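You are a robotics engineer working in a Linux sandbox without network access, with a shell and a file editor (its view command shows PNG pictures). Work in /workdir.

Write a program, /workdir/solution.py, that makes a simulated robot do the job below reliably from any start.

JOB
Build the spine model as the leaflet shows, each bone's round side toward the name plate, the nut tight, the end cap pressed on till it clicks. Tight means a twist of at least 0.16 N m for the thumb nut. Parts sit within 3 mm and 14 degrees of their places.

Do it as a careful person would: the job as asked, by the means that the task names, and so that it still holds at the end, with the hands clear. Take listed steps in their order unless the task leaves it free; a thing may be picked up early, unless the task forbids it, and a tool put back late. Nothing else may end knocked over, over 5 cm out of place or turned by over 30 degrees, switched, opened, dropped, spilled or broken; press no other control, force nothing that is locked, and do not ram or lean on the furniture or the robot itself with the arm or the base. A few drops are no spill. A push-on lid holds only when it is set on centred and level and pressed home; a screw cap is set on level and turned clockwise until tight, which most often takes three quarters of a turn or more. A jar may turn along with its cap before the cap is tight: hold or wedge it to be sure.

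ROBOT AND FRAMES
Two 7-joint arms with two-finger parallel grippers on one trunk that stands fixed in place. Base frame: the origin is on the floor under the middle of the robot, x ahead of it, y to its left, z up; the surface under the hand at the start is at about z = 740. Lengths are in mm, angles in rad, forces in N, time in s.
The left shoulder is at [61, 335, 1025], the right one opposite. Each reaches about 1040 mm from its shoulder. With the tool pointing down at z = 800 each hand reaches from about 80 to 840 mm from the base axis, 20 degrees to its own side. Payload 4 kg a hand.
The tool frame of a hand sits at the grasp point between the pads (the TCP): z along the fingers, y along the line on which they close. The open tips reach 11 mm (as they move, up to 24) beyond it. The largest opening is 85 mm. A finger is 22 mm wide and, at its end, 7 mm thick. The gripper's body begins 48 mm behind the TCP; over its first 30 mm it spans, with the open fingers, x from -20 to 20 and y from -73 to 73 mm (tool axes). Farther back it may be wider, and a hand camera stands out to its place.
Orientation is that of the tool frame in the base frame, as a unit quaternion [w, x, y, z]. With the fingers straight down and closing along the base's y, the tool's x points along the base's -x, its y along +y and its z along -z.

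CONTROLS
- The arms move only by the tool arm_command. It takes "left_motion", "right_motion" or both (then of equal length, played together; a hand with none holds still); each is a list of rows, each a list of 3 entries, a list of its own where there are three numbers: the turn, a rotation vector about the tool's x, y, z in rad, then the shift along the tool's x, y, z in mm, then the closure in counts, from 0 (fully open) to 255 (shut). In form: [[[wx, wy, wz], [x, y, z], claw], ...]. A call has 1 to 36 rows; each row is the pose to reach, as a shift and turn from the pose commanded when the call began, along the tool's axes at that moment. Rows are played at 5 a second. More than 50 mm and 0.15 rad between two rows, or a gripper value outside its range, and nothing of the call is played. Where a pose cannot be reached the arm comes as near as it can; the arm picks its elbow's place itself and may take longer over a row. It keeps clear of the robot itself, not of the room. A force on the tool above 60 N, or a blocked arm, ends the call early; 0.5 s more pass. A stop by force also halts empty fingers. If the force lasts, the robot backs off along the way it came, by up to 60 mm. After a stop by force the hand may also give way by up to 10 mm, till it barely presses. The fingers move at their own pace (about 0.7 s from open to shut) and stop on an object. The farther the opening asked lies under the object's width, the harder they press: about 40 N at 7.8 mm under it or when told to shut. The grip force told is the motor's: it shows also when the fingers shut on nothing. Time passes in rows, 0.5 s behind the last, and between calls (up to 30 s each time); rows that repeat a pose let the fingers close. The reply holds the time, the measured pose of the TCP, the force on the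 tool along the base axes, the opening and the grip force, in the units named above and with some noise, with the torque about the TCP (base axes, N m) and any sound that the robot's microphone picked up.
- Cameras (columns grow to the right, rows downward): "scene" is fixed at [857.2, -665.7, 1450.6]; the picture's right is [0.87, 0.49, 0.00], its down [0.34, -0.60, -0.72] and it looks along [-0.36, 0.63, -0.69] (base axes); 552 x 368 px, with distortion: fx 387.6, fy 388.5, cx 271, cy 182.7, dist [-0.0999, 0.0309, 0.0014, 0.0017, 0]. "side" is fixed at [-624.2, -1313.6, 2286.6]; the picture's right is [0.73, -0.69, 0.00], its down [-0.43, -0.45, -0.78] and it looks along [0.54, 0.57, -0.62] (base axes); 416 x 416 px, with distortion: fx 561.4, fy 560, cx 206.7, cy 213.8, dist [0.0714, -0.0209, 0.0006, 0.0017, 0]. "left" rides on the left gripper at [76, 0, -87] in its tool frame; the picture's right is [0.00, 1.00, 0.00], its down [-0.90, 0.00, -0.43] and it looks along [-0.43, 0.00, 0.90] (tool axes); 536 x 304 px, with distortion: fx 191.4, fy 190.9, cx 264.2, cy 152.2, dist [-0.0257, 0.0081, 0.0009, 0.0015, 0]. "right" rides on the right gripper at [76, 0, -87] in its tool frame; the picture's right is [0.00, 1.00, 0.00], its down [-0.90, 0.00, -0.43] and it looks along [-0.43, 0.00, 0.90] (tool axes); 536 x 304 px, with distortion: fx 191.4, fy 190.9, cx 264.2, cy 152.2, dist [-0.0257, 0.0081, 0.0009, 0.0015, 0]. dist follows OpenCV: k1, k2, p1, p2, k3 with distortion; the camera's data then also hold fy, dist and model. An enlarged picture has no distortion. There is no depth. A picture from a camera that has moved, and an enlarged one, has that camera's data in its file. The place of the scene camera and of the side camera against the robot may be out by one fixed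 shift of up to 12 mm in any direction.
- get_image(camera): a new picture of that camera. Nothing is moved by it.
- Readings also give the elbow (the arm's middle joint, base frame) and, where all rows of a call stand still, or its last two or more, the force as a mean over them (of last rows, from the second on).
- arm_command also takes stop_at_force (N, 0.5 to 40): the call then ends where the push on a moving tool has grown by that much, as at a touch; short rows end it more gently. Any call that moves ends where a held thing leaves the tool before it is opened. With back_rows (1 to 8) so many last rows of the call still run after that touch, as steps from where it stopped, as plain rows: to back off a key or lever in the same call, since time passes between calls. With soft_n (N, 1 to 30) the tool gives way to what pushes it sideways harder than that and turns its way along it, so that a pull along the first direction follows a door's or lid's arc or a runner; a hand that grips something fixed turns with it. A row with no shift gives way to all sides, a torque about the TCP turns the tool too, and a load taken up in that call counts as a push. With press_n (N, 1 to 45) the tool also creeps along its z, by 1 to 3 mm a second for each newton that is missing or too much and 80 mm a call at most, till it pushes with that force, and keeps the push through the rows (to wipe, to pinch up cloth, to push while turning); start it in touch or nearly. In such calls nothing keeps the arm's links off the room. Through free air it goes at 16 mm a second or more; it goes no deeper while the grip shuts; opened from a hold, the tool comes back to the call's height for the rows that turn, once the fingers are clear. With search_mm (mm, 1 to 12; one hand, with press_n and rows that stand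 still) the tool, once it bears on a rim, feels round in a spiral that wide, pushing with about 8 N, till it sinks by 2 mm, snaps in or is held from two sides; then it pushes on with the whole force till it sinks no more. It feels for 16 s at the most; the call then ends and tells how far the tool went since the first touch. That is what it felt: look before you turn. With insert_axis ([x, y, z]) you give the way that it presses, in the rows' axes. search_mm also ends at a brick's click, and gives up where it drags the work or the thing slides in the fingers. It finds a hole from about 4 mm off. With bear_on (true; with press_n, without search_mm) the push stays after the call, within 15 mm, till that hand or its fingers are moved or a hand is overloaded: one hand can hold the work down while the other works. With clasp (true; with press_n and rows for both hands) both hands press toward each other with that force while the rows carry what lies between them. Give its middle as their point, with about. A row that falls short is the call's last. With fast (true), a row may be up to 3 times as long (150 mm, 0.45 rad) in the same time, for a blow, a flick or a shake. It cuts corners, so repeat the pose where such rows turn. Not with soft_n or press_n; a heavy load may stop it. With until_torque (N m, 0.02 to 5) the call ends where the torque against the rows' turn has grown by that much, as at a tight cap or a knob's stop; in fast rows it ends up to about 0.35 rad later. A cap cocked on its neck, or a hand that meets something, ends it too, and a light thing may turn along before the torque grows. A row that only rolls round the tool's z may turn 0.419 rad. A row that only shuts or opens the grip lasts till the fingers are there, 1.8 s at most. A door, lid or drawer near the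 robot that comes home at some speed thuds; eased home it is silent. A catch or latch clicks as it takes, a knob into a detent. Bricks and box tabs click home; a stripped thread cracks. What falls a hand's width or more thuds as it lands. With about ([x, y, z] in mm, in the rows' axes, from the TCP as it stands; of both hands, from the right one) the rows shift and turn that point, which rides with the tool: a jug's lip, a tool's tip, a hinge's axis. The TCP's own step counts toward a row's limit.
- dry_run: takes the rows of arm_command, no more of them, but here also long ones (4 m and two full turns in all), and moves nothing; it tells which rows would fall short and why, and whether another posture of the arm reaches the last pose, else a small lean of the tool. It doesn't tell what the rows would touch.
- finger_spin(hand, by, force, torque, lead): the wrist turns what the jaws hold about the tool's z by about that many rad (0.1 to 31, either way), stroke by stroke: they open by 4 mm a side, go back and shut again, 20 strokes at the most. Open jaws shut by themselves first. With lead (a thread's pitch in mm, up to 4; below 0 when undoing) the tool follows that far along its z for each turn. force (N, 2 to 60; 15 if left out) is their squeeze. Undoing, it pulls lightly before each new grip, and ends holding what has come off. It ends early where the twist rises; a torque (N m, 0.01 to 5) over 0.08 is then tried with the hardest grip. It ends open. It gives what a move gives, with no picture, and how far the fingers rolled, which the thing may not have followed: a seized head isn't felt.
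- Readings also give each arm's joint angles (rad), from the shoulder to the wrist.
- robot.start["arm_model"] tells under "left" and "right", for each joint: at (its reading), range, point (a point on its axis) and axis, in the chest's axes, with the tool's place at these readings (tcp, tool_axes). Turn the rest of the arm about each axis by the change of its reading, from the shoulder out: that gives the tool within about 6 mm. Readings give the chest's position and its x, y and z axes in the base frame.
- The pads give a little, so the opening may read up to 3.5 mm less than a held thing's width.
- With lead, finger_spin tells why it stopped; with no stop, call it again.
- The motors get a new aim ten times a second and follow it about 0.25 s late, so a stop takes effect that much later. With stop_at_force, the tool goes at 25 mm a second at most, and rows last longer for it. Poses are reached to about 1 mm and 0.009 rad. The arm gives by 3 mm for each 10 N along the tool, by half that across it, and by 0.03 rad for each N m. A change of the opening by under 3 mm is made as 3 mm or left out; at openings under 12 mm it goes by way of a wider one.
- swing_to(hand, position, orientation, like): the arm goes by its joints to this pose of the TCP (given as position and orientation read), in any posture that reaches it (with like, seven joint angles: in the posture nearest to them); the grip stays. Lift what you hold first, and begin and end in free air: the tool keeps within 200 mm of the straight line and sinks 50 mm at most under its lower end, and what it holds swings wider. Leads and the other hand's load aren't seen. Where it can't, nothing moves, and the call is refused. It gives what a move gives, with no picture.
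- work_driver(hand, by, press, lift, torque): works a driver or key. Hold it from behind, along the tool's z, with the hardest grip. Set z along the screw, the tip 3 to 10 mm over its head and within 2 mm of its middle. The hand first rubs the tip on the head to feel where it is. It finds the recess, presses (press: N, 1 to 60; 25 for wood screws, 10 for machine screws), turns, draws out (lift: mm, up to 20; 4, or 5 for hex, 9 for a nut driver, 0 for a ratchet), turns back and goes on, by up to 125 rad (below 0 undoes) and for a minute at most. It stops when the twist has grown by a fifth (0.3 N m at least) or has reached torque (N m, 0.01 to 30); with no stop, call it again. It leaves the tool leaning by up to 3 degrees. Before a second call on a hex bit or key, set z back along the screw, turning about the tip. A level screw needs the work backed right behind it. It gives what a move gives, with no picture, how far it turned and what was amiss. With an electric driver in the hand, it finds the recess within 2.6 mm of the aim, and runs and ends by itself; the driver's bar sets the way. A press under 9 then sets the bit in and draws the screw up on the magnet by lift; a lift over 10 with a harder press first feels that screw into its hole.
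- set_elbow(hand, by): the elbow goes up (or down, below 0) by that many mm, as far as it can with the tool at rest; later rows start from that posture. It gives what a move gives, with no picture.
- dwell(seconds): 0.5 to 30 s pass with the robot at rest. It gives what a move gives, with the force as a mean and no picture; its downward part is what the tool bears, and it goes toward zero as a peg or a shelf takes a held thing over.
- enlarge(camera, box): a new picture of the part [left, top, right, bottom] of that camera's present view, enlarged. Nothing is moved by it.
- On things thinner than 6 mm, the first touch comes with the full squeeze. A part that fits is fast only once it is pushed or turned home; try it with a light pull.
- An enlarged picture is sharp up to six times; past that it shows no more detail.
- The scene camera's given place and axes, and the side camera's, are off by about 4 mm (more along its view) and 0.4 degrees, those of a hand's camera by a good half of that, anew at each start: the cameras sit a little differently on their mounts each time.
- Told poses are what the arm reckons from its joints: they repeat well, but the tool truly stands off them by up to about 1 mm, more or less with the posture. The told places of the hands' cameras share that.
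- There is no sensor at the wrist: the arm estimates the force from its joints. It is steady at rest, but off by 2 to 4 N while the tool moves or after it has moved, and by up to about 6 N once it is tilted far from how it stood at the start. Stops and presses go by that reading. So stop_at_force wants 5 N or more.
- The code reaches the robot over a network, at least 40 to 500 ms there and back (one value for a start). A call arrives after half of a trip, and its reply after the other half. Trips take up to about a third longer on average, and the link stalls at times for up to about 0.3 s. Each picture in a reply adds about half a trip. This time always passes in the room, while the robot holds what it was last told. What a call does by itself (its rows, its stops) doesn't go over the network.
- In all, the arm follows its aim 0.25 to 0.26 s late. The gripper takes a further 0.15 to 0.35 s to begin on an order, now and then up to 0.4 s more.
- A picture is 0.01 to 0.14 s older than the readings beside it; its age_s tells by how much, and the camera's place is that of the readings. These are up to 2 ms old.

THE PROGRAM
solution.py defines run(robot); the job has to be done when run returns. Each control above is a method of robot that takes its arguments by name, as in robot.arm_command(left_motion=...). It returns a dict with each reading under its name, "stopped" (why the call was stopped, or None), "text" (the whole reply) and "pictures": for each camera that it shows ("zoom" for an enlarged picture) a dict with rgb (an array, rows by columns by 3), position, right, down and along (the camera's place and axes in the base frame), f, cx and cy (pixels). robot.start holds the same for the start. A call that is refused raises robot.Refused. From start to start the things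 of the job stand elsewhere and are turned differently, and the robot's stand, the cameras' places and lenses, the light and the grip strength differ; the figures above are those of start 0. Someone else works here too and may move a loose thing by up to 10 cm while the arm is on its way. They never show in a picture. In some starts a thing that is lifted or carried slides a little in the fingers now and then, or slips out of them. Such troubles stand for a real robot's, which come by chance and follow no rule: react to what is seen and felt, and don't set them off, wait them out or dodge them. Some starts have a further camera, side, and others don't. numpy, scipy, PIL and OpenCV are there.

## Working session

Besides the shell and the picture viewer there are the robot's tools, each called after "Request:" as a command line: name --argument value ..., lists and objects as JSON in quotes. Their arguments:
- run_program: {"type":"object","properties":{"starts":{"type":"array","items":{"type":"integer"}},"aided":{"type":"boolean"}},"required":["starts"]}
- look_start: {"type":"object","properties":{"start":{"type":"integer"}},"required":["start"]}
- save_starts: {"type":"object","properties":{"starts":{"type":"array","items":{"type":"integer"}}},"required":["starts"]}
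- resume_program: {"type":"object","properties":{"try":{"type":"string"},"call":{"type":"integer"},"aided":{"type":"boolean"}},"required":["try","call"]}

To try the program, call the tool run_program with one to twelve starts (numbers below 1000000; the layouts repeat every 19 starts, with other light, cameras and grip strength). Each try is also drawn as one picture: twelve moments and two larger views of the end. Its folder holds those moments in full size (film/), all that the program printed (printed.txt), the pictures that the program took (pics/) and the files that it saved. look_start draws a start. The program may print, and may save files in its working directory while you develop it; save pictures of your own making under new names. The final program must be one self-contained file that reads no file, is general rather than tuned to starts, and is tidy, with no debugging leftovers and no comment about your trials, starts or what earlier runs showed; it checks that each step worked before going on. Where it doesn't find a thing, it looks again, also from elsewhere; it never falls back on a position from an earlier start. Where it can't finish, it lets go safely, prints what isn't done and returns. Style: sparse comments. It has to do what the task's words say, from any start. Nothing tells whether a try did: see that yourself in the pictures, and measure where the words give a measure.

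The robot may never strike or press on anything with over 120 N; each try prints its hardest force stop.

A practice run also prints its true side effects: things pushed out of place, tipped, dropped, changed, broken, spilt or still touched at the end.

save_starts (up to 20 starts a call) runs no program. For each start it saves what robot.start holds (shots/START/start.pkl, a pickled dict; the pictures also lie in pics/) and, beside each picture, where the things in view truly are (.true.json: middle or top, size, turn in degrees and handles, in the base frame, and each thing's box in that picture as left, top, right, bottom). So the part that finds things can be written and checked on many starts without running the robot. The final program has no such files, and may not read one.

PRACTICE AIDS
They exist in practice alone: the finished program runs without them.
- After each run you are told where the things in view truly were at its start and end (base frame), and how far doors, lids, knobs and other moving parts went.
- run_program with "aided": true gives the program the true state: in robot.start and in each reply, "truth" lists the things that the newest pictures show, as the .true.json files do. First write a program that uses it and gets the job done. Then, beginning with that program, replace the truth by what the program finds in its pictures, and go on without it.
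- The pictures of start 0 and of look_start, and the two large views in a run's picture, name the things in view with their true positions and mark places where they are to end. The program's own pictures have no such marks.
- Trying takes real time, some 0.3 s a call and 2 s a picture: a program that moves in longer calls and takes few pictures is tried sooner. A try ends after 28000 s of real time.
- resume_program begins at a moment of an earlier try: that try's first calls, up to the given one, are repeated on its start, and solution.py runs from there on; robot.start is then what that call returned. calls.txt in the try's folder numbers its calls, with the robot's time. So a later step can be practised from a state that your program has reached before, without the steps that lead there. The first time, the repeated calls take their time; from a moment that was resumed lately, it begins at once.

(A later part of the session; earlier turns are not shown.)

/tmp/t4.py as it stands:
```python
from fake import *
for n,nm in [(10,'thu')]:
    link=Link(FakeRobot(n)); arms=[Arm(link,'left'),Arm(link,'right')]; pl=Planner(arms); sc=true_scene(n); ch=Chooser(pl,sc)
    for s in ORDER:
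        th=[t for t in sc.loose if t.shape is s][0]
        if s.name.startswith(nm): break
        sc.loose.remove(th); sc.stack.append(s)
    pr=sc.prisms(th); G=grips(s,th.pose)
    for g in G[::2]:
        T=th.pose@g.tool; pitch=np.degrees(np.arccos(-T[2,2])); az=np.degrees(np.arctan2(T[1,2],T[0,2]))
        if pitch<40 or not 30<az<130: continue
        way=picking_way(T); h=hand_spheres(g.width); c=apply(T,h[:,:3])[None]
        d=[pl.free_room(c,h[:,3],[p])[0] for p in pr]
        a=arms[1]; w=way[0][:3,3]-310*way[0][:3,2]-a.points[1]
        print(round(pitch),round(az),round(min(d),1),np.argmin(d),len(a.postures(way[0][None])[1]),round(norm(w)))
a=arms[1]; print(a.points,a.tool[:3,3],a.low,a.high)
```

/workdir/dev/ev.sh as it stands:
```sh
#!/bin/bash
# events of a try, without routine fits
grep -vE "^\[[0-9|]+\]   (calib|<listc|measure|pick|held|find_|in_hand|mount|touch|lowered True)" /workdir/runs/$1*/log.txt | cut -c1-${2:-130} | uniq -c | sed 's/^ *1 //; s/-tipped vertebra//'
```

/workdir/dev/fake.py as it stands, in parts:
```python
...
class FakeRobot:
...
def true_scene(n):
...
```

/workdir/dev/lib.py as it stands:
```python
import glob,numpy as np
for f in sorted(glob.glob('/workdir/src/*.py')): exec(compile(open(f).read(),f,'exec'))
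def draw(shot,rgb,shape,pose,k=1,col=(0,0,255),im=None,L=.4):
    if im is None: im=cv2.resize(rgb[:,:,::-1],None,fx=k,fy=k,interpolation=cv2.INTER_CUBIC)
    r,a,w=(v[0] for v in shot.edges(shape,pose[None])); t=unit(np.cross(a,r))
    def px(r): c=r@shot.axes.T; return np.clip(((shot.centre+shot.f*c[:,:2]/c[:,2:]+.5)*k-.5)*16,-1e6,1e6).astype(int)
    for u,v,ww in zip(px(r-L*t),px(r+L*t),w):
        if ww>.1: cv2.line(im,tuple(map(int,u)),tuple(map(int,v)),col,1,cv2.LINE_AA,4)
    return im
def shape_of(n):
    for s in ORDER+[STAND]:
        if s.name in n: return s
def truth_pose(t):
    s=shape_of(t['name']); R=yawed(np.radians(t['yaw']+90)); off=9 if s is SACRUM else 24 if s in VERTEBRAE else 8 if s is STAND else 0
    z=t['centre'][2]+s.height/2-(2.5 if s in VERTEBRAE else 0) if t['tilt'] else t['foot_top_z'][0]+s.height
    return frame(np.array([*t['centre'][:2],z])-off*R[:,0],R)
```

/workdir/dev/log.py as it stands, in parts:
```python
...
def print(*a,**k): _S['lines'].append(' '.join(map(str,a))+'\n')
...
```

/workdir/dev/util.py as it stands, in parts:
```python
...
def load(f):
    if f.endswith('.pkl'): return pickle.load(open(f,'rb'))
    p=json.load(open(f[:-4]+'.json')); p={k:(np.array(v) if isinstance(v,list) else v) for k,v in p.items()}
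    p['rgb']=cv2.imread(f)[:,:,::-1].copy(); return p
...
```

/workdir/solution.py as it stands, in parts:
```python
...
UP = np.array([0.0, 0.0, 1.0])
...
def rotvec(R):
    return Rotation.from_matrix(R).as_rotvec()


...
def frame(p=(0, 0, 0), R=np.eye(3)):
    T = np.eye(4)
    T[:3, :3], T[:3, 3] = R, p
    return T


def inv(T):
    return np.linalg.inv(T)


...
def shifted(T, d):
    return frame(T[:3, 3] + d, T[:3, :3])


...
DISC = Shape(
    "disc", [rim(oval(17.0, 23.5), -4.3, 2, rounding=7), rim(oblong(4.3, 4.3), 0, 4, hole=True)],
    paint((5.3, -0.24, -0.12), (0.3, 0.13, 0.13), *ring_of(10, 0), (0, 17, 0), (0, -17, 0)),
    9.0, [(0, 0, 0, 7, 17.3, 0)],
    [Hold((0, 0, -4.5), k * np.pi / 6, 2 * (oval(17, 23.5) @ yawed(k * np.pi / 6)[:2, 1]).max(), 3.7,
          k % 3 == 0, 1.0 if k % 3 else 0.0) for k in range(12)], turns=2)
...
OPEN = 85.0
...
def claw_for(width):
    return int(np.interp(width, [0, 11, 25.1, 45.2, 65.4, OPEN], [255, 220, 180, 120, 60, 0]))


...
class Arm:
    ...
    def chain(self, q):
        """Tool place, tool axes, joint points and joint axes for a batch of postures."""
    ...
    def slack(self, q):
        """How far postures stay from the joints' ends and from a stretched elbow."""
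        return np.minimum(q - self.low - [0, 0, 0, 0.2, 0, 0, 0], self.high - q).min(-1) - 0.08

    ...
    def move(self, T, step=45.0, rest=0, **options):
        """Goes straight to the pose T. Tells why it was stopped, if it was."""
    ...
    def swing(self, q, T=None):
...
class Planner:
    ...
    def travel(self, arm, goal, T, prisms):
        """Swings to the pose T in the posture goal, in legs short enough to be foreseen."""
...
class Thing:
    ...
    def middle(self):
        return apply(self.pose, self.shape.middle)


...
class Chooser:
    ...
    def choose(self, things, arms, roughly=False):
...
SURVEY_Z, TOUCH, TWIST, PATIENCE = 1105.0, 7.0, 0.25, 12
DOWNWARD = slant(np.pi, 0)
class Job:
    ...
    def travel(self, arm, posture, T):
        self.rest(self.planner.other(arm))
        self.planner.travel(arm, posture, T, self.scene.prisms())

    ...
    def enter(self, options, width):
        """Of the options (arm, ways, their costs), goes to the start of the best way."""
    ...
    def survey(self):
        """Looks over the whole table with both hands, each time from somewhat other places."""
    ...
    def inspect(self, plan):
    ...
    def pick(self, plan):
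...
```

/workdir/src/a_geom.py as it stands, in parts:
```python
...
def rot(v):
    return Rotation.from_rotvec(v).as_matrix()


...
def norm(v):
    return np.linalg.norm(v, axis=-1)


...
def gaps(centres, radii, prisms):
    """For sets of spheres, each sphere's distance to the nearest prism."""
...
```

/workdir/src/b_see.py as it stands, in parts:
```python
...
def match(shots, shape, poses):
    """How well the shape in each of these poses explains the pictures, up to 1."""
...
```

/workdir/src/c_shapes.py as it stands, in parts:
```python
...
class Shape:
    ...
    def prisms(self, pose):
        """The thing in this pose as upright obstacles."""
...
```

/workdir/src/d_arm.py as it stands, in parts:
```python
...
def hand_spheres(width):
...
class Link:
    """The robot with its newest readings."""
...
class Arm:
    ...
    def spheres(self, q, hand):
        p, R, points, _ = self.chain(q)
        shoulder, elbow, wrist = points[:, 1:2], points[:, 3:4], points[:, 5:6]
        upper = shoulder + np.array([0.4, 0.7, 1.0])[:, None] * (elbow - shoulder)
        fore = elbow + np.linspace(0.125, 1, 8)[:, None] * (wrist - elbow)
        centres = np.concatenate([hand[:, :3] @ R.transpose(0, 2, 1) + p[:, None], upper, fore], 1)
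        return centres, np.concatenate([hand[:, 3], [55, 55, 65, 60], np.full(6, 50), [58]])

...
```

Request:
resume_program --try "020_start9" --call 440

```text
start 9: the program ran to its end; ended at 672 s after 3 calls; force stops 0; side effects: none; picture: runs/021_start9/film.png
truly, at the start (base frame, mm): sacrum middle [677.0, -187.0, 780.0], turned -82.0 degrees; spinal disc middle [396.0, -97.0, 744.0], turned 97.0 degrees; red-tipped vertebra middle [734.0, 151.0, 764.0], turned -4.0 degrees; spinal disc middle [393.0, -256.0, 744.0], turned 143.0 degrees; yellow-tipped vertebra middle [673.0, -328.0, 764.0], turned -163.0 degrees; spinal disc middle [430.0, -367.0, 744.0], turned -4.0 degrees; green-tipped vertebra middle [426.0, 57.0, 755.0], turned 0.0 degrees; spinal disc middle [531.0, -164.0, 753.0], turned 153.0 degrees; blue-tipped vertebra middle [540.0, 218.0, 764.0], turned 20.0 degrees; spinal disc middle [571.0, -277.0, 753.0], turned 49.0 degrees; purple-tipped vertebra middle [678.0, 261.0, 764.0], turned -80.0 degrees; spinal disc middle [559.0, -459.0, 744.0], turned 134.0 degrees; steel collar middle [704.0, -23.0, 753.0], turned -41.0 degrees; thumb nut middle [743.0, -141.0, 755.0], turned -126.0 degrees; end cap middle [772.0, 14.0, 747.0], turned 92.0 degrees; spine stand middle [560.0, -33.0, 892.0], turned -90.0 degrees
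truly, at the end (base frame, mm): sacrum middle [559.0, -33.0, 794.0], turned -91.0 degrees; spinal disc middle [391.0, -96.0, 744.0], turned 90.0 degrees; red-tipped vertebra middle [575.0, -34.0, 847.0], turned -92.0 degrees; spinal disc middle [552.0, -33.0, 861.0], turned 89.0 degrees; yellow-tipped vertebra middle [575.0, -33.0, 881.0], turned -90.0 degrees; spinal disc middle [430.0, -367.0, 744.0], turned -4.0 degrees; green-tipped vertebra middle [539.0, 88.0, 763.0], turned -30.0 degrees; spinal disc middle [552.0, -33.0, 827.0], turned 89.0 degrees; blue-tipped vertebra middle [540.0, 218.0, 764.0], turned 20.0 degrees; spinal disc middle [552.0, -33.0, 895.0], turned -91.0 degrees; purple-tipped vertebra middle [678.0, 261.0, 764.0], turned -80.0 degrees; spinal disc middle [559.0, -459.0, 744.0], turned 134.0 degrees; steel collar middle [704.0, -23.0, 753.0], turned -41.0 degrees; thumb nut middle [743.0, -141.0, 755.0], turned -126.0 degrees; end cap middle [772.0, 14.0, 747.0], turned 92.0 degrees; spine stand middle [560.0, -33.0, 892.0], turned -90.0 degrees
]
chest position: [-0.1, -0.1, 1024.9]
chest axes: [[1.0, 0.0, 0.0], [0.0, 1.0, 0.0], [0.0, 0.0, 1.0]]
t: 670.9
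left_position: [329.8, 339.7, 1104.9]
left_orientation: [-0.002, 0.0, 1.0, 0.0]
left_contact_force: [-0.1, -1.7, -0.1]
left_wrist_torque: [0.24, 0.28, 0.04]
left_grip_width: 84.8
left_gripper_force: 0.0
left_joint angles: [-1.342, 0.56, -2.021, 1.74, 0.499, 1.66, 2.44]
left_elbow: [96.2, 545.9, 1384.0]
right_position: [507.7, -48.0, 966.2]
right_orientation: [0.005, 0.967, -0.013, 0.256]
right_contact_force: [1.5, 0.6, -0.5]
right_wrist_torque: [-0.17, 0.26, -0.21]
right_grip_width: 38.9
right_gripper_force: 0.1
right_joint angles: [1.306, 0.438, 0.747, 1.829, 0.061, 0.574, -0.74]
right_elbow: [114.9, -155.9, 1403.9]
right joints allow a turn about the tool's z of: [3.316, -4.538]
chest position: [-0.1, -0.1, 1024.9]
chest axes: [[1.0, 0.0, 0.0], [0.0, 1.0, 0.0], [0.0, 0.0, 1.0]]
t: 671.7
left_position: [329.8, 339.7, 1104.9]
left_orientation: [-0.002, 0.0, 1.0, 0.0]
left_contact_force: [-0.1, -1.7, -0.1]
left_wrist_torque: [0.23, 0.28, 0.04]
left_grip_width: 84.8
left_gripper_force: 0.1
left_joint angles: [-1.342, 0.56, -2.021, 1.74, 0.499, 1.66, 2.44]
left_elbow: [96.2, 545.9, 1384.0]
right_position: [507.8, -48.2, 969.6]
right_orientation: [0.005, 0.967, -0.013, 0.256]
right_contact_force: [1.6, 0.8, -0.7]
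right_wrist_torque: [-0.19, 0.28, -0.19]
right_grip_width: 38.9
right_gripper_force: 0.1
right_joint angles: [1.309, 0.433, 0.75, 1.824, 0.065, 0.583, -0.74]
right_elbow: [114.0, -157.9, 1405.0]
right joints allow a turn about the tool's z of: [3.316, -4.538]
chest position: [-0.1, -0.1, 1024.9]
chest axes: [[1.0, 0.0, 0.0], [0.0, 1.0, 0.0], [0.0, 0.0, 1.0]]
t: 672.5
left_position: [329.8, 339.7, 1104.9]
left_orientation: [-0.002, 0.0, 1.0, 0.0]
left_contact_force: [0.0, -1.7, -0.1]
left_wrist_torque: [0.23, 0.29, 0.04]
left_grip_width: 84.8
left_gripper_force: 0.1
left_joint angles: [-1.342, 0.56, -2.021, 1.74, 0.499, 1.66, 2.44]
left_elbow: [96.2, 545.9, 1384.0]
right_position: [507.7, -48.2, 972.0]
right_orientation: [0.005, 0.967, -0.013, 0.256]
right_contact_force: [1.6, 0.5, -0.5]
right_wrist_torque: [-0.17, 0.24, -0.21]
right_grip_width: 38.9
right_gripper_force: 0.1
right_joint angles: [1.309, 0.429, 0.752, 1.82, 0.066, 0.592, -0.74]
right_elbow: [113.0, -159.0, 1406.0]
right joints allow a turn about the tool's z of: [3.316, -4.538]
chest position: [-0.1, -0.1, 1024.9]
chest axes: [[1.0, 0.0, 0.0], [0.0, 1.0, 0.0], [0.0, 0.0, 1.0]]
```

```bash
cd /workdir && cat > dev/exp5.py <<'E'


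def run(robot):
    np.set_printoptions(precision=2,suppress=True,linewidth=200)
    job=Job(robot)
    for arm in job.arms:
        arm.move(shifted(arm.pose, max(0, SURVEY_Z - arm.pose[2, 3]) * UP)); arm.resting=arm.joints
    for arm in job.arms:
        job.enter([(arm, [[frame([330, 340 * arm.side, SURVEY_Z], DOWNWARD)]], 0)], OPEN); arm.resting=arm.joints
    a=job.arms[1]
    def sw(q):
        try: a.swing(np.array(q)); return 'ok %.2f'%np.abs(a.joints-q).max()
        except Trouble as e: return 'NO'
    def pose(q):
        p,R,_,_=a.chain(q); return frame(p[0],R[0])
    cases=[([0.56,1.,-0.53,0.82,-0.76,0.39,1.24],[0.82,0.69,-0.31,1.26,-1.41,-0.29,1.3]),
           ([0.43,0.88,-0.28,1.,-0.93,0.26,1.4],[0.59,0.43,-0.03,1.31,-1.44,-0.34,1.32]),
           ([0.55,0.70,-0.42,1.24,-0.98,-0.03,1.22],[0.95,0.22,-0.21,1.7,-1.97,-0.99,1.29])]
    for q0,q1 in cases:
        q0,q1=np.array(q0),np.array(q1); q0[1]-=.25; q1[1]-=.12
        r=[sw(q) for q in np.linspace(a.joints,q0,5)[1:]]
        print('to start',r,a.joints,a.pose[:3,3])
        r=sw(q1); print('direct',r,a.joints)
        if r=='NO':
            ch=inv(a.pose)@pose(q1)
            d=robot.dry_run(right_motion=[[rotvec(ch[:3,:3]).tolist(),ch[:3,3].tolist(),0]]); print(d['text'][:500])
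            for k in (.15,.3,.45,.6,.75,.9,1): print(k,sw(q0+k*(q1-q0)),a.joints,a.pose[:3,3])
E
cat src/*.py dev/exp5.py > solution.py
cat >> dev/t4.py <<'E'
for e in log['events']:
    if e[0]=='swung':
        k=e[2]; q0=np.array(e[3][k['hand']+'_joint angles']); q1=np.array(k['like'])
        if q0[5]*q1[5]<0: print(k['hand'][0],q0,q1,np.abs(np.array(e[4])-q1).max().round(2))
E
dev/py dev/t4.py 020_start9 | tail -9;  dev/py dev/t4.py 020_start18 | tail -15
```

```text
[-3.05 -2.2  -3.05  0.03 -3.05 -2.04 -3.05] [3.05 2.2  3.05 2.53 3.05 2.04 3.05]
r [ 1.91 -0.48  1.57  1.39 -1.08  0.12  1.31] [ 1.62 -0.36  1.4   1.56 -2.02 -0.69  0.6 ] 0.02
r [-0.83  1.11 -1.02  2.14 -2.53  0.03 -2.35] [-1.29  1.13 -1.34  2.23 -2.51 -0.31 -2.3 ] 0.03
r [ 0.52  0.81 -0.6   1.6  -1.06 -0.37  0.86] [ 0.4   1.08 -0.62  1.02 -0.66  0.33  1.07] 0.03
r [ 0.12  1.36 -0.7   0.69 -0.24  0.88  1.45] [ 0.54  0.84 -0.46  1.25 -1.11 -0.05  1.37] 0.15
r [-0.1   0.62 -0.29  2.35 -0.35 -0.77  0.28] [-0.57  0.66 -0.97  2.07 -0.24  0.07  0.73] 0.07
r [ 1.53  0.37  0.66  2.04 -0.04  0.33 -0.4 ] [ 0.68  0.4  -0.13  1.88 -0.94 -0.33 -0.49] 0.01
r [ 0.44  0.79 -0.8   1.33 -1.42 -0.53  1.26] [ 0.46  0.98 -0.59  1.03 -0.78  0.28  1.32] 0.03
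r [-0.13  0.89 -0.63  1.06 -1.32  0.35  0.97] [-0.85  0.63 -1.3   1.4  -2.06 -0.6   0.27] 0.01
r [-0.34  0.62 -0.46  1.2  -1.52  0.07 -1.82] [-0.68  0.6  -1.11  1.39 -2.05 -0.8  -1.25] 0.03
l [-0.02  0.85 -0.72  1.76 -0.17  0.22  1.15] [ 0.27  0.96 -0.68  1.99  0.13 -0.39  0.66] 0.01
l [-0.03  0.85 -0.79  1.48 -0.68 -0.01  1.3 ] [-0.33  1.19 -0.84  1.34 -0.21  0.47  1.49] 0.02
l [-0.34  1.07 -0.82  1.21 -0.22  0.69  1.4 ] [ 0.14  0.73 -0.68  1.47 -1.05 -0.17  1.38] 0.04
l [ 0.98  0.38  0.1   1.6  -1.12 -0.18  1.76] [ 1.06  0.07  0.51  1.69 -0.47  0.66  2.34] 0.17
r [ 0.19  0.44 -0.61  1.95 -0.85 -0.22  1.23] [ 0.26  0.72 -0.45  1.77 -0.03  0.3   1.27] 0.04
r [ 0.72  0.38  0.18  1.69  0.32  0.65 -0.75] [ 0.96  0.57  0.27  2.01 -0.2  -0.01 -0.46] 0.12
r [ 1.29  0.62  0.54  2.28 -0.9  -0.19  0.11] [ 1.27  0.48  0.62  1.91 -0.4   0.35 -0.27] 0.01
r [ 1.24  0.12  0.71  1.72  0.22  0.89 -0.62] [ 0.36  0.52  0.33  2.21  0.19 -0.04 -0.41] 0.06
r [ 0.59  0.56  0.44  2.16  0.04  0.01 -0.41] [ 0.36  0.52  0.29  2.23  0.12 -0.1  -0.38] 0.02
r [ 0.36  0.52  0.29  2.23  0.09 -0.09 -0.36] [ 0.55  0.3   0.37  1.99  0.25  0.58 -0.71] 0.0
r [ 1.34  0.27  0.71  1.7   0.21  0.81 -0.78] [ 0.45  0.36 -0.18  1.71 -0.76 -0.01 -0.73] 0.05
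l [0.93 0.25 0.87 1.39 1.   0.51 2.48] [ 0.74  0.73  0.83  0.99  1.84 -0.49  2.01] 0.01
l [ 1.19  0.45  0.79  1.11  2.19 -0.74  2.58] [1.19 0.22 0.86 1.34 1.51 0.   2.69] 0.12
l [ 1.21  0.23  0.89  1.34  1.62 -0.    2.57] [ 1.17 -0.01  0.9   1.56  0.85  0.75  2.8 ] 0.14
```

Request:
run_program --starts '[9]'

```text
start 9: the program ran to its end; ended at 36 s after 22 calls; force stops 0; side effects: none; picture: runs/022_start9/film.png
truly, at the start (base frame, mm): sacrum middle [677.0, -187.0, 780.0], turned -82.0 degrees; spinal disc middle [396.0, -97.0, 744.0], turned 97.0 degrees; red-tipped vertebra middle [734.0, 151.0, 764.0], turned -4.0 degrees; spinal disc middle [393.0, -256.0, 744.0], turned 143.0 degrees; yellow-tipped vertebra middle [673.0, -328.0, 764.0], turned -163.0 degrees; spinal disc middle [430.0, -367.0, 744.0], turned -4.0 degrees; green-tipped vertebra middle [426.0, 57.0, 755.0], turned 0.0 degrees; spinal disc middle [531.0, -164.0, 753.0], turned 153.0 degrees; blue-tipped vertebra middle [540.0, 218.0, 764.0], turned 20.0 degrees; spinal disc middle [571.0, -277.0, 753.0], turned 49.0 degrees; purple-tipped vertebra middle [678.0, 261.0, 764.0], turned -80.0 degrees; spinal disc middle [559.0, -459.0, 744.0], turned 134.0 degrees; steel collar middle [704.0, -23.0, 753.0], turned -41.0 degrees; thumb nut middle [743.0, -141.0, 755.0], turned -126.0 degrees; end cap middle [772.0, 14.0, 747.0], turned 92.0 degrees; spine stand middle [560.0, -33.0, 892.0], turned -90.0 degrees
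truly, at the end (base frame, mm): sacrum middle [677.0, -187.0, 780.0], turned -82.0 degrees; spinal disc middle [396.0, -97.0, 744.0], turned 97.0 degrees; red-tipped vertebra middle [734.0, 151.0, 764.0], turned -4.0 degrees; spinal disc middle [393.0, -256.0, 744.0], turned 143.0 degrees; yellow-tipped vertebra middle [673.0, -328.0, 764.0], turned -163.0 degrees; spinal disc middle [430.0, -367.0, 744.0], turned -4.0 degrees; green-tipped vertebra middle [426.0, 57.0, 755.0], turned 0.0 degrees; spinal disc middle [531.0, -164.0, 753.0], turned 153.0 degrees; blue-tipped vertebra middle [540.0, 218.0, 764.0], turned 20.0 degrees; spinal disc middle [571.0, -277.0, 753.0], turned 49.0 degrees; purple-tipped vertebra middle [678.0, 261.0, 764.0], turned -80.0 degrees; spinal disc middle [559.0, -459.0, 744.0], turned 134.0 degrees; steel collar middle [704.0, -23.0, 753.0], turned -41.0 degrees; thumb nut middle [743.0, -141.0, 755.0], turned -126.0 degrees; end cap middle [772.0, 14.0, 747.0], turned 92.0 degrees
to start ['ok 0.02', 'ok 0.01', 'ok 0.04', 'ok 0.03'] [ 0.56  0.75 -0.51  0.82 -0.79  0.4   1.25] [ 569.6  368.5 1326.8]
direct ok 0.04 [ 0.83  0.57 -0.29  1.26 -1.38 -0.29  1.26]
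to start ['ok 0.05', 'ok 0.01', 'ok 0.03', 'ok 0.06'] [ 0.45  0.62 -0.25  1.   -0.99  0.27  1.44] [ 719.9  205.9 1306.4]
direct ok 0.04 [ 0.56  0.31 -0.07  1.31 -1.44 -0.34  1.32]
to start ['ok 0.05', 'ok 0.08', 'ok 0.09', 'ok 0.04'] [ 0.57  0.44 -0.38  1.24 -0.95 -0.02  1.18] [ 582.1  262.6 1357.6]
direct ok 0.07 [ 0.89  0.1  -0.28  1.7  -1.96 -1.    1.28]
```

```bash
cd /workdir && cat > dev/t4.py <<'E'
from fake import *
import sys
np.set_printoptions(precision=2,suppress=True,linewidth=200)
rows=[]
for pre in sys.argv[1:]:
    d=sorted(glob.glob(f'/workdir/runs/{pre}*'))[-1]; n=int(d.split('start')[-1]); log=pickle.load(open(d+'/log.pk','rb'))
    link=Link(FakeRobot(n)); arms={k:Arm(link,k) for k in('left','right')}; sc=true_scene(n); P=sc.prisms()
    seen=set()
    for e in log['events']:
        if e[1]!='swing_to': continue
        k=e[2]; a=arms[k['hand']]; o=arms['left' if k['hand']=='right' else 'right']; q0=np.array(e[3][k['hand']+'_joint angles']); q1=np.array(k['like'])
        key=tuple(np.round(q1,1))
        if key in seen: continue
        seen.add(key)
        q=np.linspace(q0,q1,30); c,r=a.spheres(q,hand_spheres(50)); oc,orr=o.spheres(np.array(e[3][o.name+'_joint angles']),hand_spheres(85))
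        other=(norm(c[:,:,None]-oc[0])-r[:,None]-orr).min()
        g=lambda ps:gaps(c,r,ps).min()
        p,R,_,_=a.chain(q)
        rows.append((e[0]=='refused',other,g(P[1:7]),g(P[7:9]),g(P[9:10]),g(P[:1]),p[:,1].max(),p[:,0].max(),R[:,2,2].max(),*p[0],*p[-1]))
rows=np.array(rows)
print('other leaflet walls rod post ymax xmax toolz')
print(rows[rows[:,0]==1][:,1:].round(1)); ok=rows[rows[:,0]==0][:,1:10]; print(len(ok)); print(np.percentile(ok,[0,1,3,10,90,97,99,100],axis=0).round(1))
E
dev/py dev/t4.py 020_start0 020_start9 020_start8 020_start18
```

```text
other leaflet walls rod post ymax xmax toolz
[[  69.9  269.9  286.9  131.9  168.6  408.2  607.7   -0.3  607.7  397.9 1113.2  564.2  344.4 1139.8]
 [  82.6  269.9  292.6  131.9  189.6  403.   607.7   -0.2  607.7  397.9 1113.2  574.2  337.  1146.8]
 [ 299.1  133.3  180.5  115.1  201.2  223.8  773.8   -0.1  761.9  223.8 1093.3  756.2   28.8 1316.6]
 [ 153.   133.3  190.5  115.1  183.5  250.7  761.9   -0.3  761.9  223.8 1093.3  648.3  230.1 1128.2]
 [ 119.9  273.6  302.7  169.4  166.8  315.6  639.4   -0.3  639.4  307.6 1165.5  596.2  270.1 1156.7]
 [ 126.9  268.2  305.6  161.8  162.9  305.6  638.5   -0.3  638.5  299.3 1151.9  597.4  256.6 1145.9]
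 [ 110.9  237.7  316.3   58.2   99.   294.   636.3   -0.4  636.3  294.  1056.   475.6   66.  1071.6]
 [  65.3  137.5  270.7  122.8  148.6  296.4  688.1   -0.4  636.3  294.  1056.   659.7  227.   832.6]
 [ 124.9  239.7  312.5   59.7  110.8  299.6  639.8   -0.4  639.8  299.6 1047.2  478.5   19.1 1071.6]
 [ 138.2  268.8  285.9  145.3  204.4  359.1  658.6   -0.3  619.6  359.1 1089.7  648.   257.7 1158.4]
 [ 125.4  274.2  266.5  153.4  160.5  379.8  659.3   -0.2  617.5  378.4 1086.8  652.2  277.  1173.6]
 [ 125.7  274.2  266.5  153.4  161.3  379.7  659.3   -0.2  617.5  378.4 1086.8  652.   276.9 1172.9]
 [ 131.2  261.8  277.   151.5  154.5  369.   672.2   -0.2  633.8  368.6 1085.4  661.9  263.5 1170.7]]
488
[[  27.2   19.6   16.9   12.9   21.8 -490.2  357.    -1.   264.8]
 [  32.3   41.7   28.6   16.7   36.1 -419.1  364.5   -1.   329.5]
 [  74.3   79.    52.7   19.6   50.2 -377.   391.1   -1.   329.9]
 [ 138.8  119.7  136.9   32.7  104.5 -339.8  453.2   -1.   387.2]
 [ 569.3  451.7  465.   300.8  326.4  288.3  798.7   -0.4  744.4]
 [ 633.   537.2  525.1  352.3  349.2  344.5  907.4   -0.2  875.7]
 [ 637.6  579.4  553.   402.2  360.   381.7  929.4    0.   914.7]
 [ 667.8  616.8  577.9  469.6  373.5  453.7  945.3    0.2  945.2]]
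```

```bash
cd /workdir && dev/ev.sh 020_start0 110 | head -40; grep -B3 -A1 refused runs/019_start0/printed.txt | cut -c1-150 | head -30; cat > dev/t5.py <<'E'
from fake import *
import sys
np.set_printoptions(precision=2,suppress=True,linewidth=200)
rows=[]
for pre in sys.argv[1:]:
    d=sorted(glob.glob(f'/workdir/runs/{pre}*'))[-1]; n=int(d.split('start')[-1]); log=pickle.load(open(d+'/log.pk','rb'))
    link=Link(FakeRobot(n)); arms={k:Arm(link,k) for k in('left','right')}; sc=true_scene(n); P=sc.prisms()
    seen=set()
    for e in log['events']:
        if e[1]!='swing_to': continue
        k=e[2]; a=arms[k['hand']]; q0=np.array(e[3][k['hand']+'_joint angles']); q1=np.array(k['like'])
        key=tuple(np.round(q1,1))
        if key in seen: continue
        seen.add(key)
        q=np.linspace(q0,q1,31); p,R,pts,ax=a.chain(q)
        J=np.concatenate([np.cross(ax, p[:, None] - pts) / 300, ax], 2); sv=np.linalg.svd(J,compute_uv=False)[:,-1]
        tot=norm(rotvec(R[0]@R[-1].T)); dev=max(norm(rotvec(R[i]@(rot(rotvec(R[-1]@R[0].T)*i/30)@R[0]).T)) for i in range(31))
        up=R@R[0,2]; tilt=np.arccos(np.clip(up[:,2],-1,1))
        rows.append((e[0]=='refused',sv.min(),sv[0],sv[-1],tot,dev,tilt.max(),tilt[-1],norm(p[-1]-p[0]),norm(np.diff(p,axis=0)).sum()/norm(p[-1]-p[0]),pts[:,3,2].min(),pts[:,5,2].min()))
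rows=np.array(rows)
print('svmin sv0 sv1 turn rotdev tiltmax tiltend dist ratio elbowz wristz')
print(rows[rows[:,0]==1][:,1:]); ok=rows[rows[:,0]==0][:,1:]; print(np.percentile(ok,[0,1,3,10,90,97,99,100],axis=0))
E
dev/py dev/t5.py 020_start0 020_start9 020_start8 020_start18
```

```text
[29|37] SURVEY stand (553.4 17.6 763) (0.8) gre(573 159) red(711 190) blu(436 171) yel(754 -264) dis(523 -223)
[57|43] PICK sacrum right pitch 45 w 29.6 at (688.5 -112.8 778.7) lean 0 
[105|72] PICK disc right pitch 52 w 34.0 at (520.9 -221.9 752.6) lean 1 
[153|102] PICK red left pitch 15 w 50.8 at (711 189.7 761.5) lean 0 ASIDE
[193|125] PICK red right pitch 52 w 50.8 at (690.5 226.7 761.5) lean 0 
      3 Trouble: swing_to was refused: it found no way there; nothing moved.
[225|148] PICK red right pitch 52 w 50.8 at (690.8 227.6 761.5) lean 0 
      3 Trouble: swing_to was refused: it found no way there; nothing moved.
[255|170] PICK red right pitch 52 w 50.8 at (691.1 228.1 759.7) lean 0 
      3 Trouble: swing_to was refused: it found no way there; nothing moved.
[289|193] PICK red right pitch 52 w 50.8 at (689.6 226.9 761.5) lean 0 
      3 Trouble: swing_to was refused: it found no way there; nothing moved.
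[322|217] PICK red right pitch 52 w 50.8 at (690 227.5 761.5) lean 0 
     14 Trouble: swing_to was refused: it found no way there; nothing moved.
Not on the rod: red, disc, yellow-tipped vertebra, disc, green-tipped vertebra, disc, blue-tip
The thumb nut is not tight.
The end cap has not clicked.
[205|128] PICK red-tipped vertebra right pitch 52 w 50.8 at [691.8, 226.3, 761.3] lean 0 
[213|133]   pick red-ti 0.64/0.73 d [-0.2, 0.2, -0.3] [-0.0, -0.0, -0.0] # 41
[216|135]   held 50.9 35.1
Trouble: swing_to was refused: it found no way there; nothing moved.
[228|144]   find_rod rod 0.47/0.71 d [-0.2, 0.2, -0.3] [0.0, -0.0, 0.0] # 42
--
[419|262] PICK green-tipped vertebra left pitch 52 w 46.4 at [572.4, 158.7, 761.3] lean 0 
[428|267]   pick green- 0.64/0.75 d [0.0, 0.1, -0.2] [-0.0, -0.0, 0.0] # 69
[432|269]   held 46.7 39.2
Trouble: swing_to was refused: it found no way there; nothing moved.
Trouble: swing_to was refused: it found no way there; nothing moved.
Trouble: swing_to was refused: it found no way there; nothing moved.
[455|280]   touch [0.3, -0.1, 2.8] [-0.6, 0.2, 1.7]
--
[608|383] PICK disc left pitch 30 w 47.0 at [442.5, 21.4, 748.1] lean 12 
[633|393]   pick disc 0.94/0.84 d [-0.6, 2.3, -0.0] [-0.0, -0.0, -0.0] # 93
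[636|395]   held 46.7 31.1
Trouble: swing_to was refused: it found no way there; nothing moved.
Trouble: swing_to was refused: it found no way there; nothing moved.
Trouble: swing_to was refused: it found no way there; nothing moved.
[650|404]   touch [-0.1, -0.2, 3.5] [1.0, 1.6, -0.1]
--
[658|412] PICK disc left pitch 30 w 47.0 at [389.3, 17.7, 744.5] lean 0 
[666|417]   pick disc 0.72/0.84 d [-0.0, -0.1, -0.1] [-0.0, -0.0, -0.0] # 96
[669|419]   held 46.7 31.3
Trouble: swing_to was refused: it found no way there; nothing moved.
Trouble: swing_to was refused: it found no way there; nothing moved.
Trouble: swing_to was refused: it found no way there; nothing moved.
[683|427]   touch [0.3, 0.2, 3.4] [1.3, 0.9, -0.5]
--
svmin sv0 sv1 turn rotdev tiltmax tiltend dist ratio elbowz wristz
[[   0.06    0.19    0.09    0.58    0.06    0.16    0.16   73.91    1.47 1252.87 1202.85]
 [   0.07    0.19    0.11    0.61    0.06    0.21    0.21   77.19    1.41 1252.87 1202.85]
 [   0.05    0.15    0.11    0.79    0.03    0.35    0.35  296.5     1.03 1293.09 1206.83]
 [   0.05    0.15    0.12    0.5     0.05    0.22    0.22  119.01    1.14 1293.09 1206.83]
 [   0.03    0.17    0.09    0.57    0.05    0.17    0.17   57.87    1.38 1326.28 1262.97]
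 [   0.03    0.17    0.09    0.57    0.05    0.16    0.16   59.52    1.35 1331.46 1257.22]
 [   0.04    0.04    0.33    0.83    0.08    0.22    0.22  279.43    1.02 1328.5  1190.9 ]
 [   0.04    0.04    0.24    0.85    0.07    0.22    0.22  234.46    1.09 1179.52 1023.02]
 [   0.08    0.1     0.33    0.98    0.09    0.24    0.24  324.49    1.04 1308.79 1177.03]
 [   0.06    0.15    0.19    0.86    0.09    0.36    0.36  125.74    1.3  1284.93 1196.7 ]
 [   0.02    0.17    0.15    0.92    0.08    0.38    0.38  137.88    1.28 1277.3  1198.32]
 [   0.02    0.17    0.15    0.92    0.08    0.38    0.38  137.45    1.29 1277.3  1198.32]
 [   0.      0.16    0.15    0.91    0.09    0.39    0.39  138.28    1.28 1281.27 1198.97]]
[[   0.      0.      0.01    0.      0.      0.      0.      0.74    1.   1049.45 1002.11]
 [   0.01    0.04    0.04    0.      0.      0.      0.      1.27    1.   1100.27 1006.43]
 [   0.04    0.1     0.1     0.      0.      0.      0.     13.06    1.   1122.78 1018.78]
 [   0.13    0.17    0.17    0.      0.      0.      0.     29.14    1.   1154.02 1023.02]
 [   0.35    0.39    0.39    1.18    0.1     0.75    0.75  338.42    1.09 1407.54 1414.21]
 [   0.4     0.43    0.44    1.43    0.14    1.06    1.06  424.02    1.23 1433.83 1414.5 ]
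 [   0.42    0.45    0.46    1.7     0.19    1.35    1.35  514.31    1.52 1440.55 1417.51]
 [   0.45    0.48    0.48    2.11    0.25    1.52    1.52  827.25    7.42 1443.03 1450.18]]
```

```bash
cd /workdir && cat > dev/t5.py <<'E'
from fake import *
import sys,re
np.set_printoptions(precision=2,suppress=True,linewidth=200)
for pre in sys.argv[1:]:
    d=sorted(glob.glob(f'/workdir/runs/{pre}*'))[-1]; log=pickle.load(open(d+'/log.pk','rb'))
    ts=[float(l.split()[1]) for l in open(d+'/calls.txt') if 'swing_to' in l]
    marks=[]
    for l in open(d+'/log.txt'):
        m=re.match(r'\[(\d+)\|',l)
        if m:
            if ' held ' in l and 'STOP' not in l: marks.append((int(m[1]),1))
            elif re.search('lowered True|PICK|SURVEY|measure',l): marks.append((int(m[1]),0))
    ev=[e for e in log['events'] if e[1]=='swing_to']; print(pre,len(ts),len(ev),sum(e[0]=='swung' for e in ev))
    if len(ts)!=len(ev): ev=[e for e in ev if e[0]=='swung']
    n=0
    for t,e in zip(ts,ev):
        h=[v for tt,v in marks if tt<t]; h=h[-1] if h else 0; n+=h
        k=e[2]; q0=np.array(e[3][k['hand']+'_joint angles']); q1=np.array(k['like'])
        if h and q0[5]*q1[5]<0 and e[0]=='swung': print(t,e[0],k['hand'][0],q0,q1)
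    print('held swings',n)
E
dev/py dev/t5.py 020_start0 020_start9 020_start8 020_start18
```

```text
020_start0 51 77 51
338.5 swung r [ 0.37  1.15 -0.22  0.84 -0.81  0.89  1.58] [ 0.71  0.77 -0.2   1.27 -1.39 -0.05  1.45]
343.3 swung r [ 0.73  0.77 -0.15  1.27 -1.31 -0.03  1.34] [ 0.04  0.7  -0.77  1.43 -0.71  0.53  1.71]
held swings 29
020_start9 175 197 175
287.1 swung r [-0.83  1.11 -1.02  2.14 -2.53  0.03 -2.35] [-1.29  1.13 -1.34  2.23 -2.51 -0.31 -2.3 ]
354.8 swung r [ 0.12  1.36 -0.7   0.69 -0.24  0.88  1.45] [ 0.54  0.84 -0.46  1.25 -1.11 -0.05  1.37]
605.0 swung r [-0.1   0.62 -0.29  2.35 -0.35 -0.77  0.28] [-0.57  0.66 -0.97  2.07 -0.24  0.07  0.73]
694.5 swung r [ 1.53  0.37  0.66  2.04 -0.04  0.33 -0.4 ] [ 0.68  0.4  -0.13  1.88 -0.94 -0.33 -0.49]
1103.2 swung r [-0.13  0.89 -0.63  1.06 -1.32  0.35  0.97] [-0.85  0.63 -1.3   1.4  -2.06 -0.6   0.27]
held swings 75
020_start8 181 181 181
172.6 swung l [ 0.48  0.79  0.5   1.43 -1.72  0.73  2.05] [ 0.83  0.47  0.36  1.63 -1.94 -0.06  1.82]
held swings 31
020_start18 126 126 126
203.6 swung l [-0.34  1.07 -0.82  1.21 -0.22  0.69  1.4 ] [ 0.14  0.73 -0.68  1.47 -1.05 -0.17  1.38]
533.8 swung r [ 1.29  0.62  0.54  2.28 -0.9  -0.19  0.11] [ 1.27  0.48  0.62  1.91 -0.4   0.35 -0.27]
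580.1 swung r [ 0.36  0.52  0.29  2.23  0.09 -0.09 -0.36] [ 0.55  0.3   0.37  1.99  0.25  0.58 -0.71]
held swings 39
```

```bash
cd /workdir && cat > dev/exp5.py <<'E'


def run(robot):
    np.set_printoptions(precision=2,suppress=True,linewidth=200)
    job=Job(robot)
    for arm in job.arms:
        arm.move(shifted(arm.pose, max(0, SURVEY_Z - arm.pose[2, 3]) * UP)); arm.resting=arm.joints
    job.survey()
    a=job.arms[1]
    def sw(q):
        try: a.swing(np.array(q)); return 'ok %.2f'%np.abs(a.joints-q).max()
        except Trouble as e: return 'NO'
    def pose(q):
        p,R,_,_=a.chain(q); return frame(p[0],R[0])
    cases=[([0.55,0.91,-0.46,1.03,-0.88,0.22,1.43],[0.63,0.71,-0.54,1.17,-1.6,-0.59,1.48]),
           ([0.67,0.93,-0.2,0.91,-1.08,0.41,1.64],[0.85,0.69,-0.15,1.12,-1.82,-0.43,1.65]),
           ([0.55,0.84,-0.42,1.24,-0.98,-0.03,1.22],[0.95,0.32,-0.21,1.8,-1.97,-0.99,1.29])]
    for load in (0,1):
        if load:
            th=min([t for t in job.scene.loose if t.shape is DISC],key=lambda t:norm(t.middle[:2]-[571,-277]))
            plan=job.chooser.choose([th],[a]); job.inspect(plan); job.pick(job.chooser.choose([th],[a]))
        for q0,q1 in cases:
            q0,q1=np.array(q0),np.array(q1)
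            try: job.travel(a,q0,None)
            except Trouble as e: print('travel',e); continue
            r=sw(q1); print('load',load,a.width,'direct',r,a.joints)
            if r=='NO':
                ch=inv(a.pose)@pose(q1)
                d=robot.dry_run(right_motion=[[rotvec(ch[:3,:3]).tolist(),ch[:3,3].tolist(),a.claw]]); print(d['text'][:400].split('\nt:')[0])
                for k in (.15,.3,.45,.6,.75,.9,1): print(k,sw(q0+k*(q1-q0)),a.joints,a.pose[:3,3])
E
cat src/*.py dev/exp5.py > solution.py
```

```text
(no output)
```

Request:
run_program --starts '[28]'

```text
start 28: the program ran to its end; ended at 109 s after 67 calls; force stops 0; side effects: spine disc5 is still touched; picture: runs/023_start28/film.png
truly, at the start (base frame, mm): sacrum middle [677.0, -187.0, 780.0], turned -82.0 degrees; spinal disc middle [395.0, -98.0, 744.0], turned 97.0 degrees; red-tipped vertebra middle [735.0, 151.0, 764.0], turned -4.0 degrees; spinal disc middle [393.0, -256.0, 744.0], turned 143.0 degrees; yellow-tipped vertebra middle [673.0, -328.0, 764.0], turned -163.0 degrees; spinal disc middle [430.0, -367.0, 744.0], turned -4.0 degrees; green-tipped vertebra middle [426.0, 56.0, 755.0], turned 0.0 degrees; spinal disc middle [531.0, -164.0, 753.0], turned 153.0 degrees; blue-tipped vertebra middle [540.0, 218.0, 764.0], turned 20.0 degrees; spinal disc middle [571.0, -277.0, 753.0], turned 49.0 degrees; purple-tipped vertebra middle [678.0, 261.0, 764.0], turned -80.0 degrees; spinal disc middle [559.0, -459.0, 744.0], turned 134.0 degrees; steel collar middle [704.0, -23.0, 753.0], turned -41.0 degrees; thumb nut middle [743.0, -141.0, 755.0], turned -126.0 degrees; end cap middle [772.0, 14.0, 747.0], turned 92.0 degrees; spine stand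 middle [560.0, -33.0, 892.0], turned -90.0 degrees
truly, at the end (base frame, mm): sacrum middle [677.0, -187.0, 780.0], turned -82.0 degrees; spinal disc middle [395.0, -98.0, 744.0], turned 97.0 degrees; red-tipped vertebra middle [735.0, 151.0, 764.0], turned -4.0 degrees; spinal disc middle [393.0, -256.0, 744.0], turned 143.0 degrees; yellow-tipped vertebra middle [673.0, -328.0, 764.0], turned -163.0 degrees; spinal disc middle [430.0, -367.0, 744.0], turned -4.0 degrees; green-tipped vertebra middle [426.0, 56.0, 755.0], turned 0.0 degrees; spinal disc middle [531.0, -164.0, 753.0], turned 153.0 degrees; blue-tipped vertebra middle [540.0, 218.0, 764.0], turned 20.0 degrees; spinal disc middle [774.0, 201.0, 1189.0], turned 110.0 degrees; purple-tipped vertebra middle [678.0, 261.0, 764.0], turned -80.0 degrees; spinal disc middle [559.0, -459.0, 744.0], turned 134.0 degrees; steel collar middle [704.0, -23.0, 753.0], turned -41.0 degrees; thumb nut middle [743.0, -141.0, 755.0], turned -126.0 degrees; end cap middle [772.0, 14.0, 747.0], turned 92.0 degrees; spine leaflet middle [907.0, 218.0, 873.0], turned -93.0 degrees
load 0 85.2 direct ok 0.01 [ 0.64  0.71 -0.53  1.17 -1.6  -0.59  1.48]
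load 0 85.2 direct ok 0.06 [ 0.82  0.69 -0.21  1.12 -1.78 -0.45  1.64]
load 0 85.2 direct ok 0.03 [ 0.93  0.32 -0.24  1.81 -1.96 -0.99  1.28]
travel swing_to was refused: it found no way there; nothing moved
travel swing_to was refused: it found no way there; nothing moved
travel swing_to was refused: it found no way there; nothing moved
```

```bash
cd /workdir && tail -3 runs/023_start28/calls.txt; cat > dev/exp5.py <<'E'


def run(robot):
    np.set_printoptions(precision=2,suppress=True,linewidth=200)
    import pickle
    s0=pickle.load(open('/workdir/shots/9/start.pkl','rb')) if 'arm_model' not in robot.start else robot.start
    link=Link(robot); link.now=dict(s0,**{k:v for k,v in robot.start.items() if k!='pictures'})
    a=Arm(link,'right'); a.claw=claw_for(39)
    def sw(q):
        try: a.swing(np.array(q)); return 'ok%.2f'%np.abs(a.joints-q).max()
        except Trouble as e: return 'NO'
    def pose(q):
        p,R,_,_=a.chain(q); return frame(p[0],R[0])
    home=a.joints; print(home,a.pose[:3,3],a.pose[:3,2],a.width)
    for j in range(7):
        out=[]
        for d in (-.8,-.4,.4,.8):
            q=home.copy(); q[j]+=d
            p=pose(q)[:3,3]
            if p[2]<1080 or p[0]>850 or p[1]>300 or a.slack(q)<0: out.append('-'); continue
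            r=sw(q); out.append(r+('' if r=='NO' else '/'+sw(home)))
        print(j,out)
    q1=np.array([0.55,0.91,-0.46,1.03,-0.88,0.22,1.43])
    for k in (.15,.3,.45,.6,.75,.9,1): print(k,sw(home+k*(q1-home)),a.joints,a.pose[:3,3],a.pose[:3,2])
E
cat src/*.py dev/exp5.py > solution.py
```

```text
62 103.5 s swing_to
63 106.0 s swing_to
64 108.9 s swing_to
```

Request:
resume_program --try "023_start28" --call 67

```text
refused: call: 1 to 64 in that try
```

Request:
resume_program --try "023_start28" --call 64

```text
start 28: the program crashed; ended at 109 s after 0 calls; force stops 0; side effects: spine disc5 is still touched; picture: runs/024_start28/film.png
truly, at the start (base frame, mm): sacrum middle [677.0, -187.0, 780.0], turned -82.0 degrees; spinal disc middle [395.0, -98.0, 744.0], turned 97.0 degrees; red-tipped vertebra middle [735.0, 151.0, 764.0], turned -4.0 degrees; spinal disc middle [393.0, -256.0, 744.0], turned 143.0 degrees; yellow-tipped vertebra middle [673.0, -328.0, 764.0], turned -163.0 degrees; spinal disc middle [430.0, -367.0, 744.0], turned -4.0 degrees; green-tipped vertebra middle [426.0, 56.0, 755.0], turned 0.0 degrees; spinal disc middle [531.0, -164.0, 753.0], turned 153.0 degrees; blue-tipped vertebra middle [540.0, 218.0, 764.0], turned 20.0 degrees; spinal disc middle [571.0, -277.0, 753.0], turned 49.0 degrees; purple-tipped vertebra middle [678.0, 261.0, 764.0], turned -80.0 degrees; spinal disc middle [559.0, -459.0, 744.0], turned 134.0 degrees; steel collar middle [704.0, -23.0, 753.0], turned -41.0 degrees; thumb nut middle [743.0, -141.0, 755.0], turned -126.0 degrees; end cap middle [772.0, 14.0, 747.0], turned 92.0 degrees; spine stand middle [560.0, -33.0, 892.0], turned -90.0 degrees
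truly, at the end (base frame, mm): sacrum middle [677.0, -187.0, 780.0], turned -82.0 degrees; spinal disc middle [395.0, -98.0, 744.0], turned 97.0 degrees; red-tipped vertebra middle [735.0, 151.0, 764.0], turned -4.0 degrees; spinal disc middle [393.0, -256.0, 744.0], turned 143.0 degrees; yellow-tipped vertebra middle [673.0, -328.0, 764.0], turned -163.0 degrees; spinal disc middle [430.0, -367.0, 744.0], turned -4.0 degrees; green-tipped vertebra middle [426.0, 56.0, 755.0], turned 0.0 degrees; spinal disc middle [531.0, -164.0, 753.0], turned 153.0 degrees; blue-tipped vertebra middle [540.0, 218.0, 764.0], turned 20.0 degrees; spinal disc middle [774.0, 201.0, 1189.0], turned 110.0 degrees; purple-tipped vertebra middle [678.0, 261.0, 764.0], turned -80.0 degrees; spinal disc middle [559.0, -459.0, 744.0], turned 134.0 degrees; steel collar middle [704.0, -23.0, 753.0], turned -41.0 degrees; thumb nut middle [743.0, -141.0, 755.0], turned -126.0 degrees; end cap middle [772.0, 14.0, 747.0], turned 92.0 degrees; spine leaflet middle [907.0, 218.0, 873.0], turned -93.0 degrees
Traceback (most recent call last):
  File "solution.py", line 1372, in run
    a=Arm(link,'right'); a.claw=claw_for(39)
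  File "solution.py", line 477, in __init__
    self.lens = link.now["pictures"][name]
                ~~~~~~~~~~~~~~~~~~~~^^^^^^
KeyError: 'right'
```

```bash
cd /workdir && sed -i "s/^    a=Arm(link,'right'); a.claw/    link.now['pictures']={'right':None}\n&/" dev/exp5.py && cat src/*.py dev/exp5.py > solution.py
```

```text
(no output)
```

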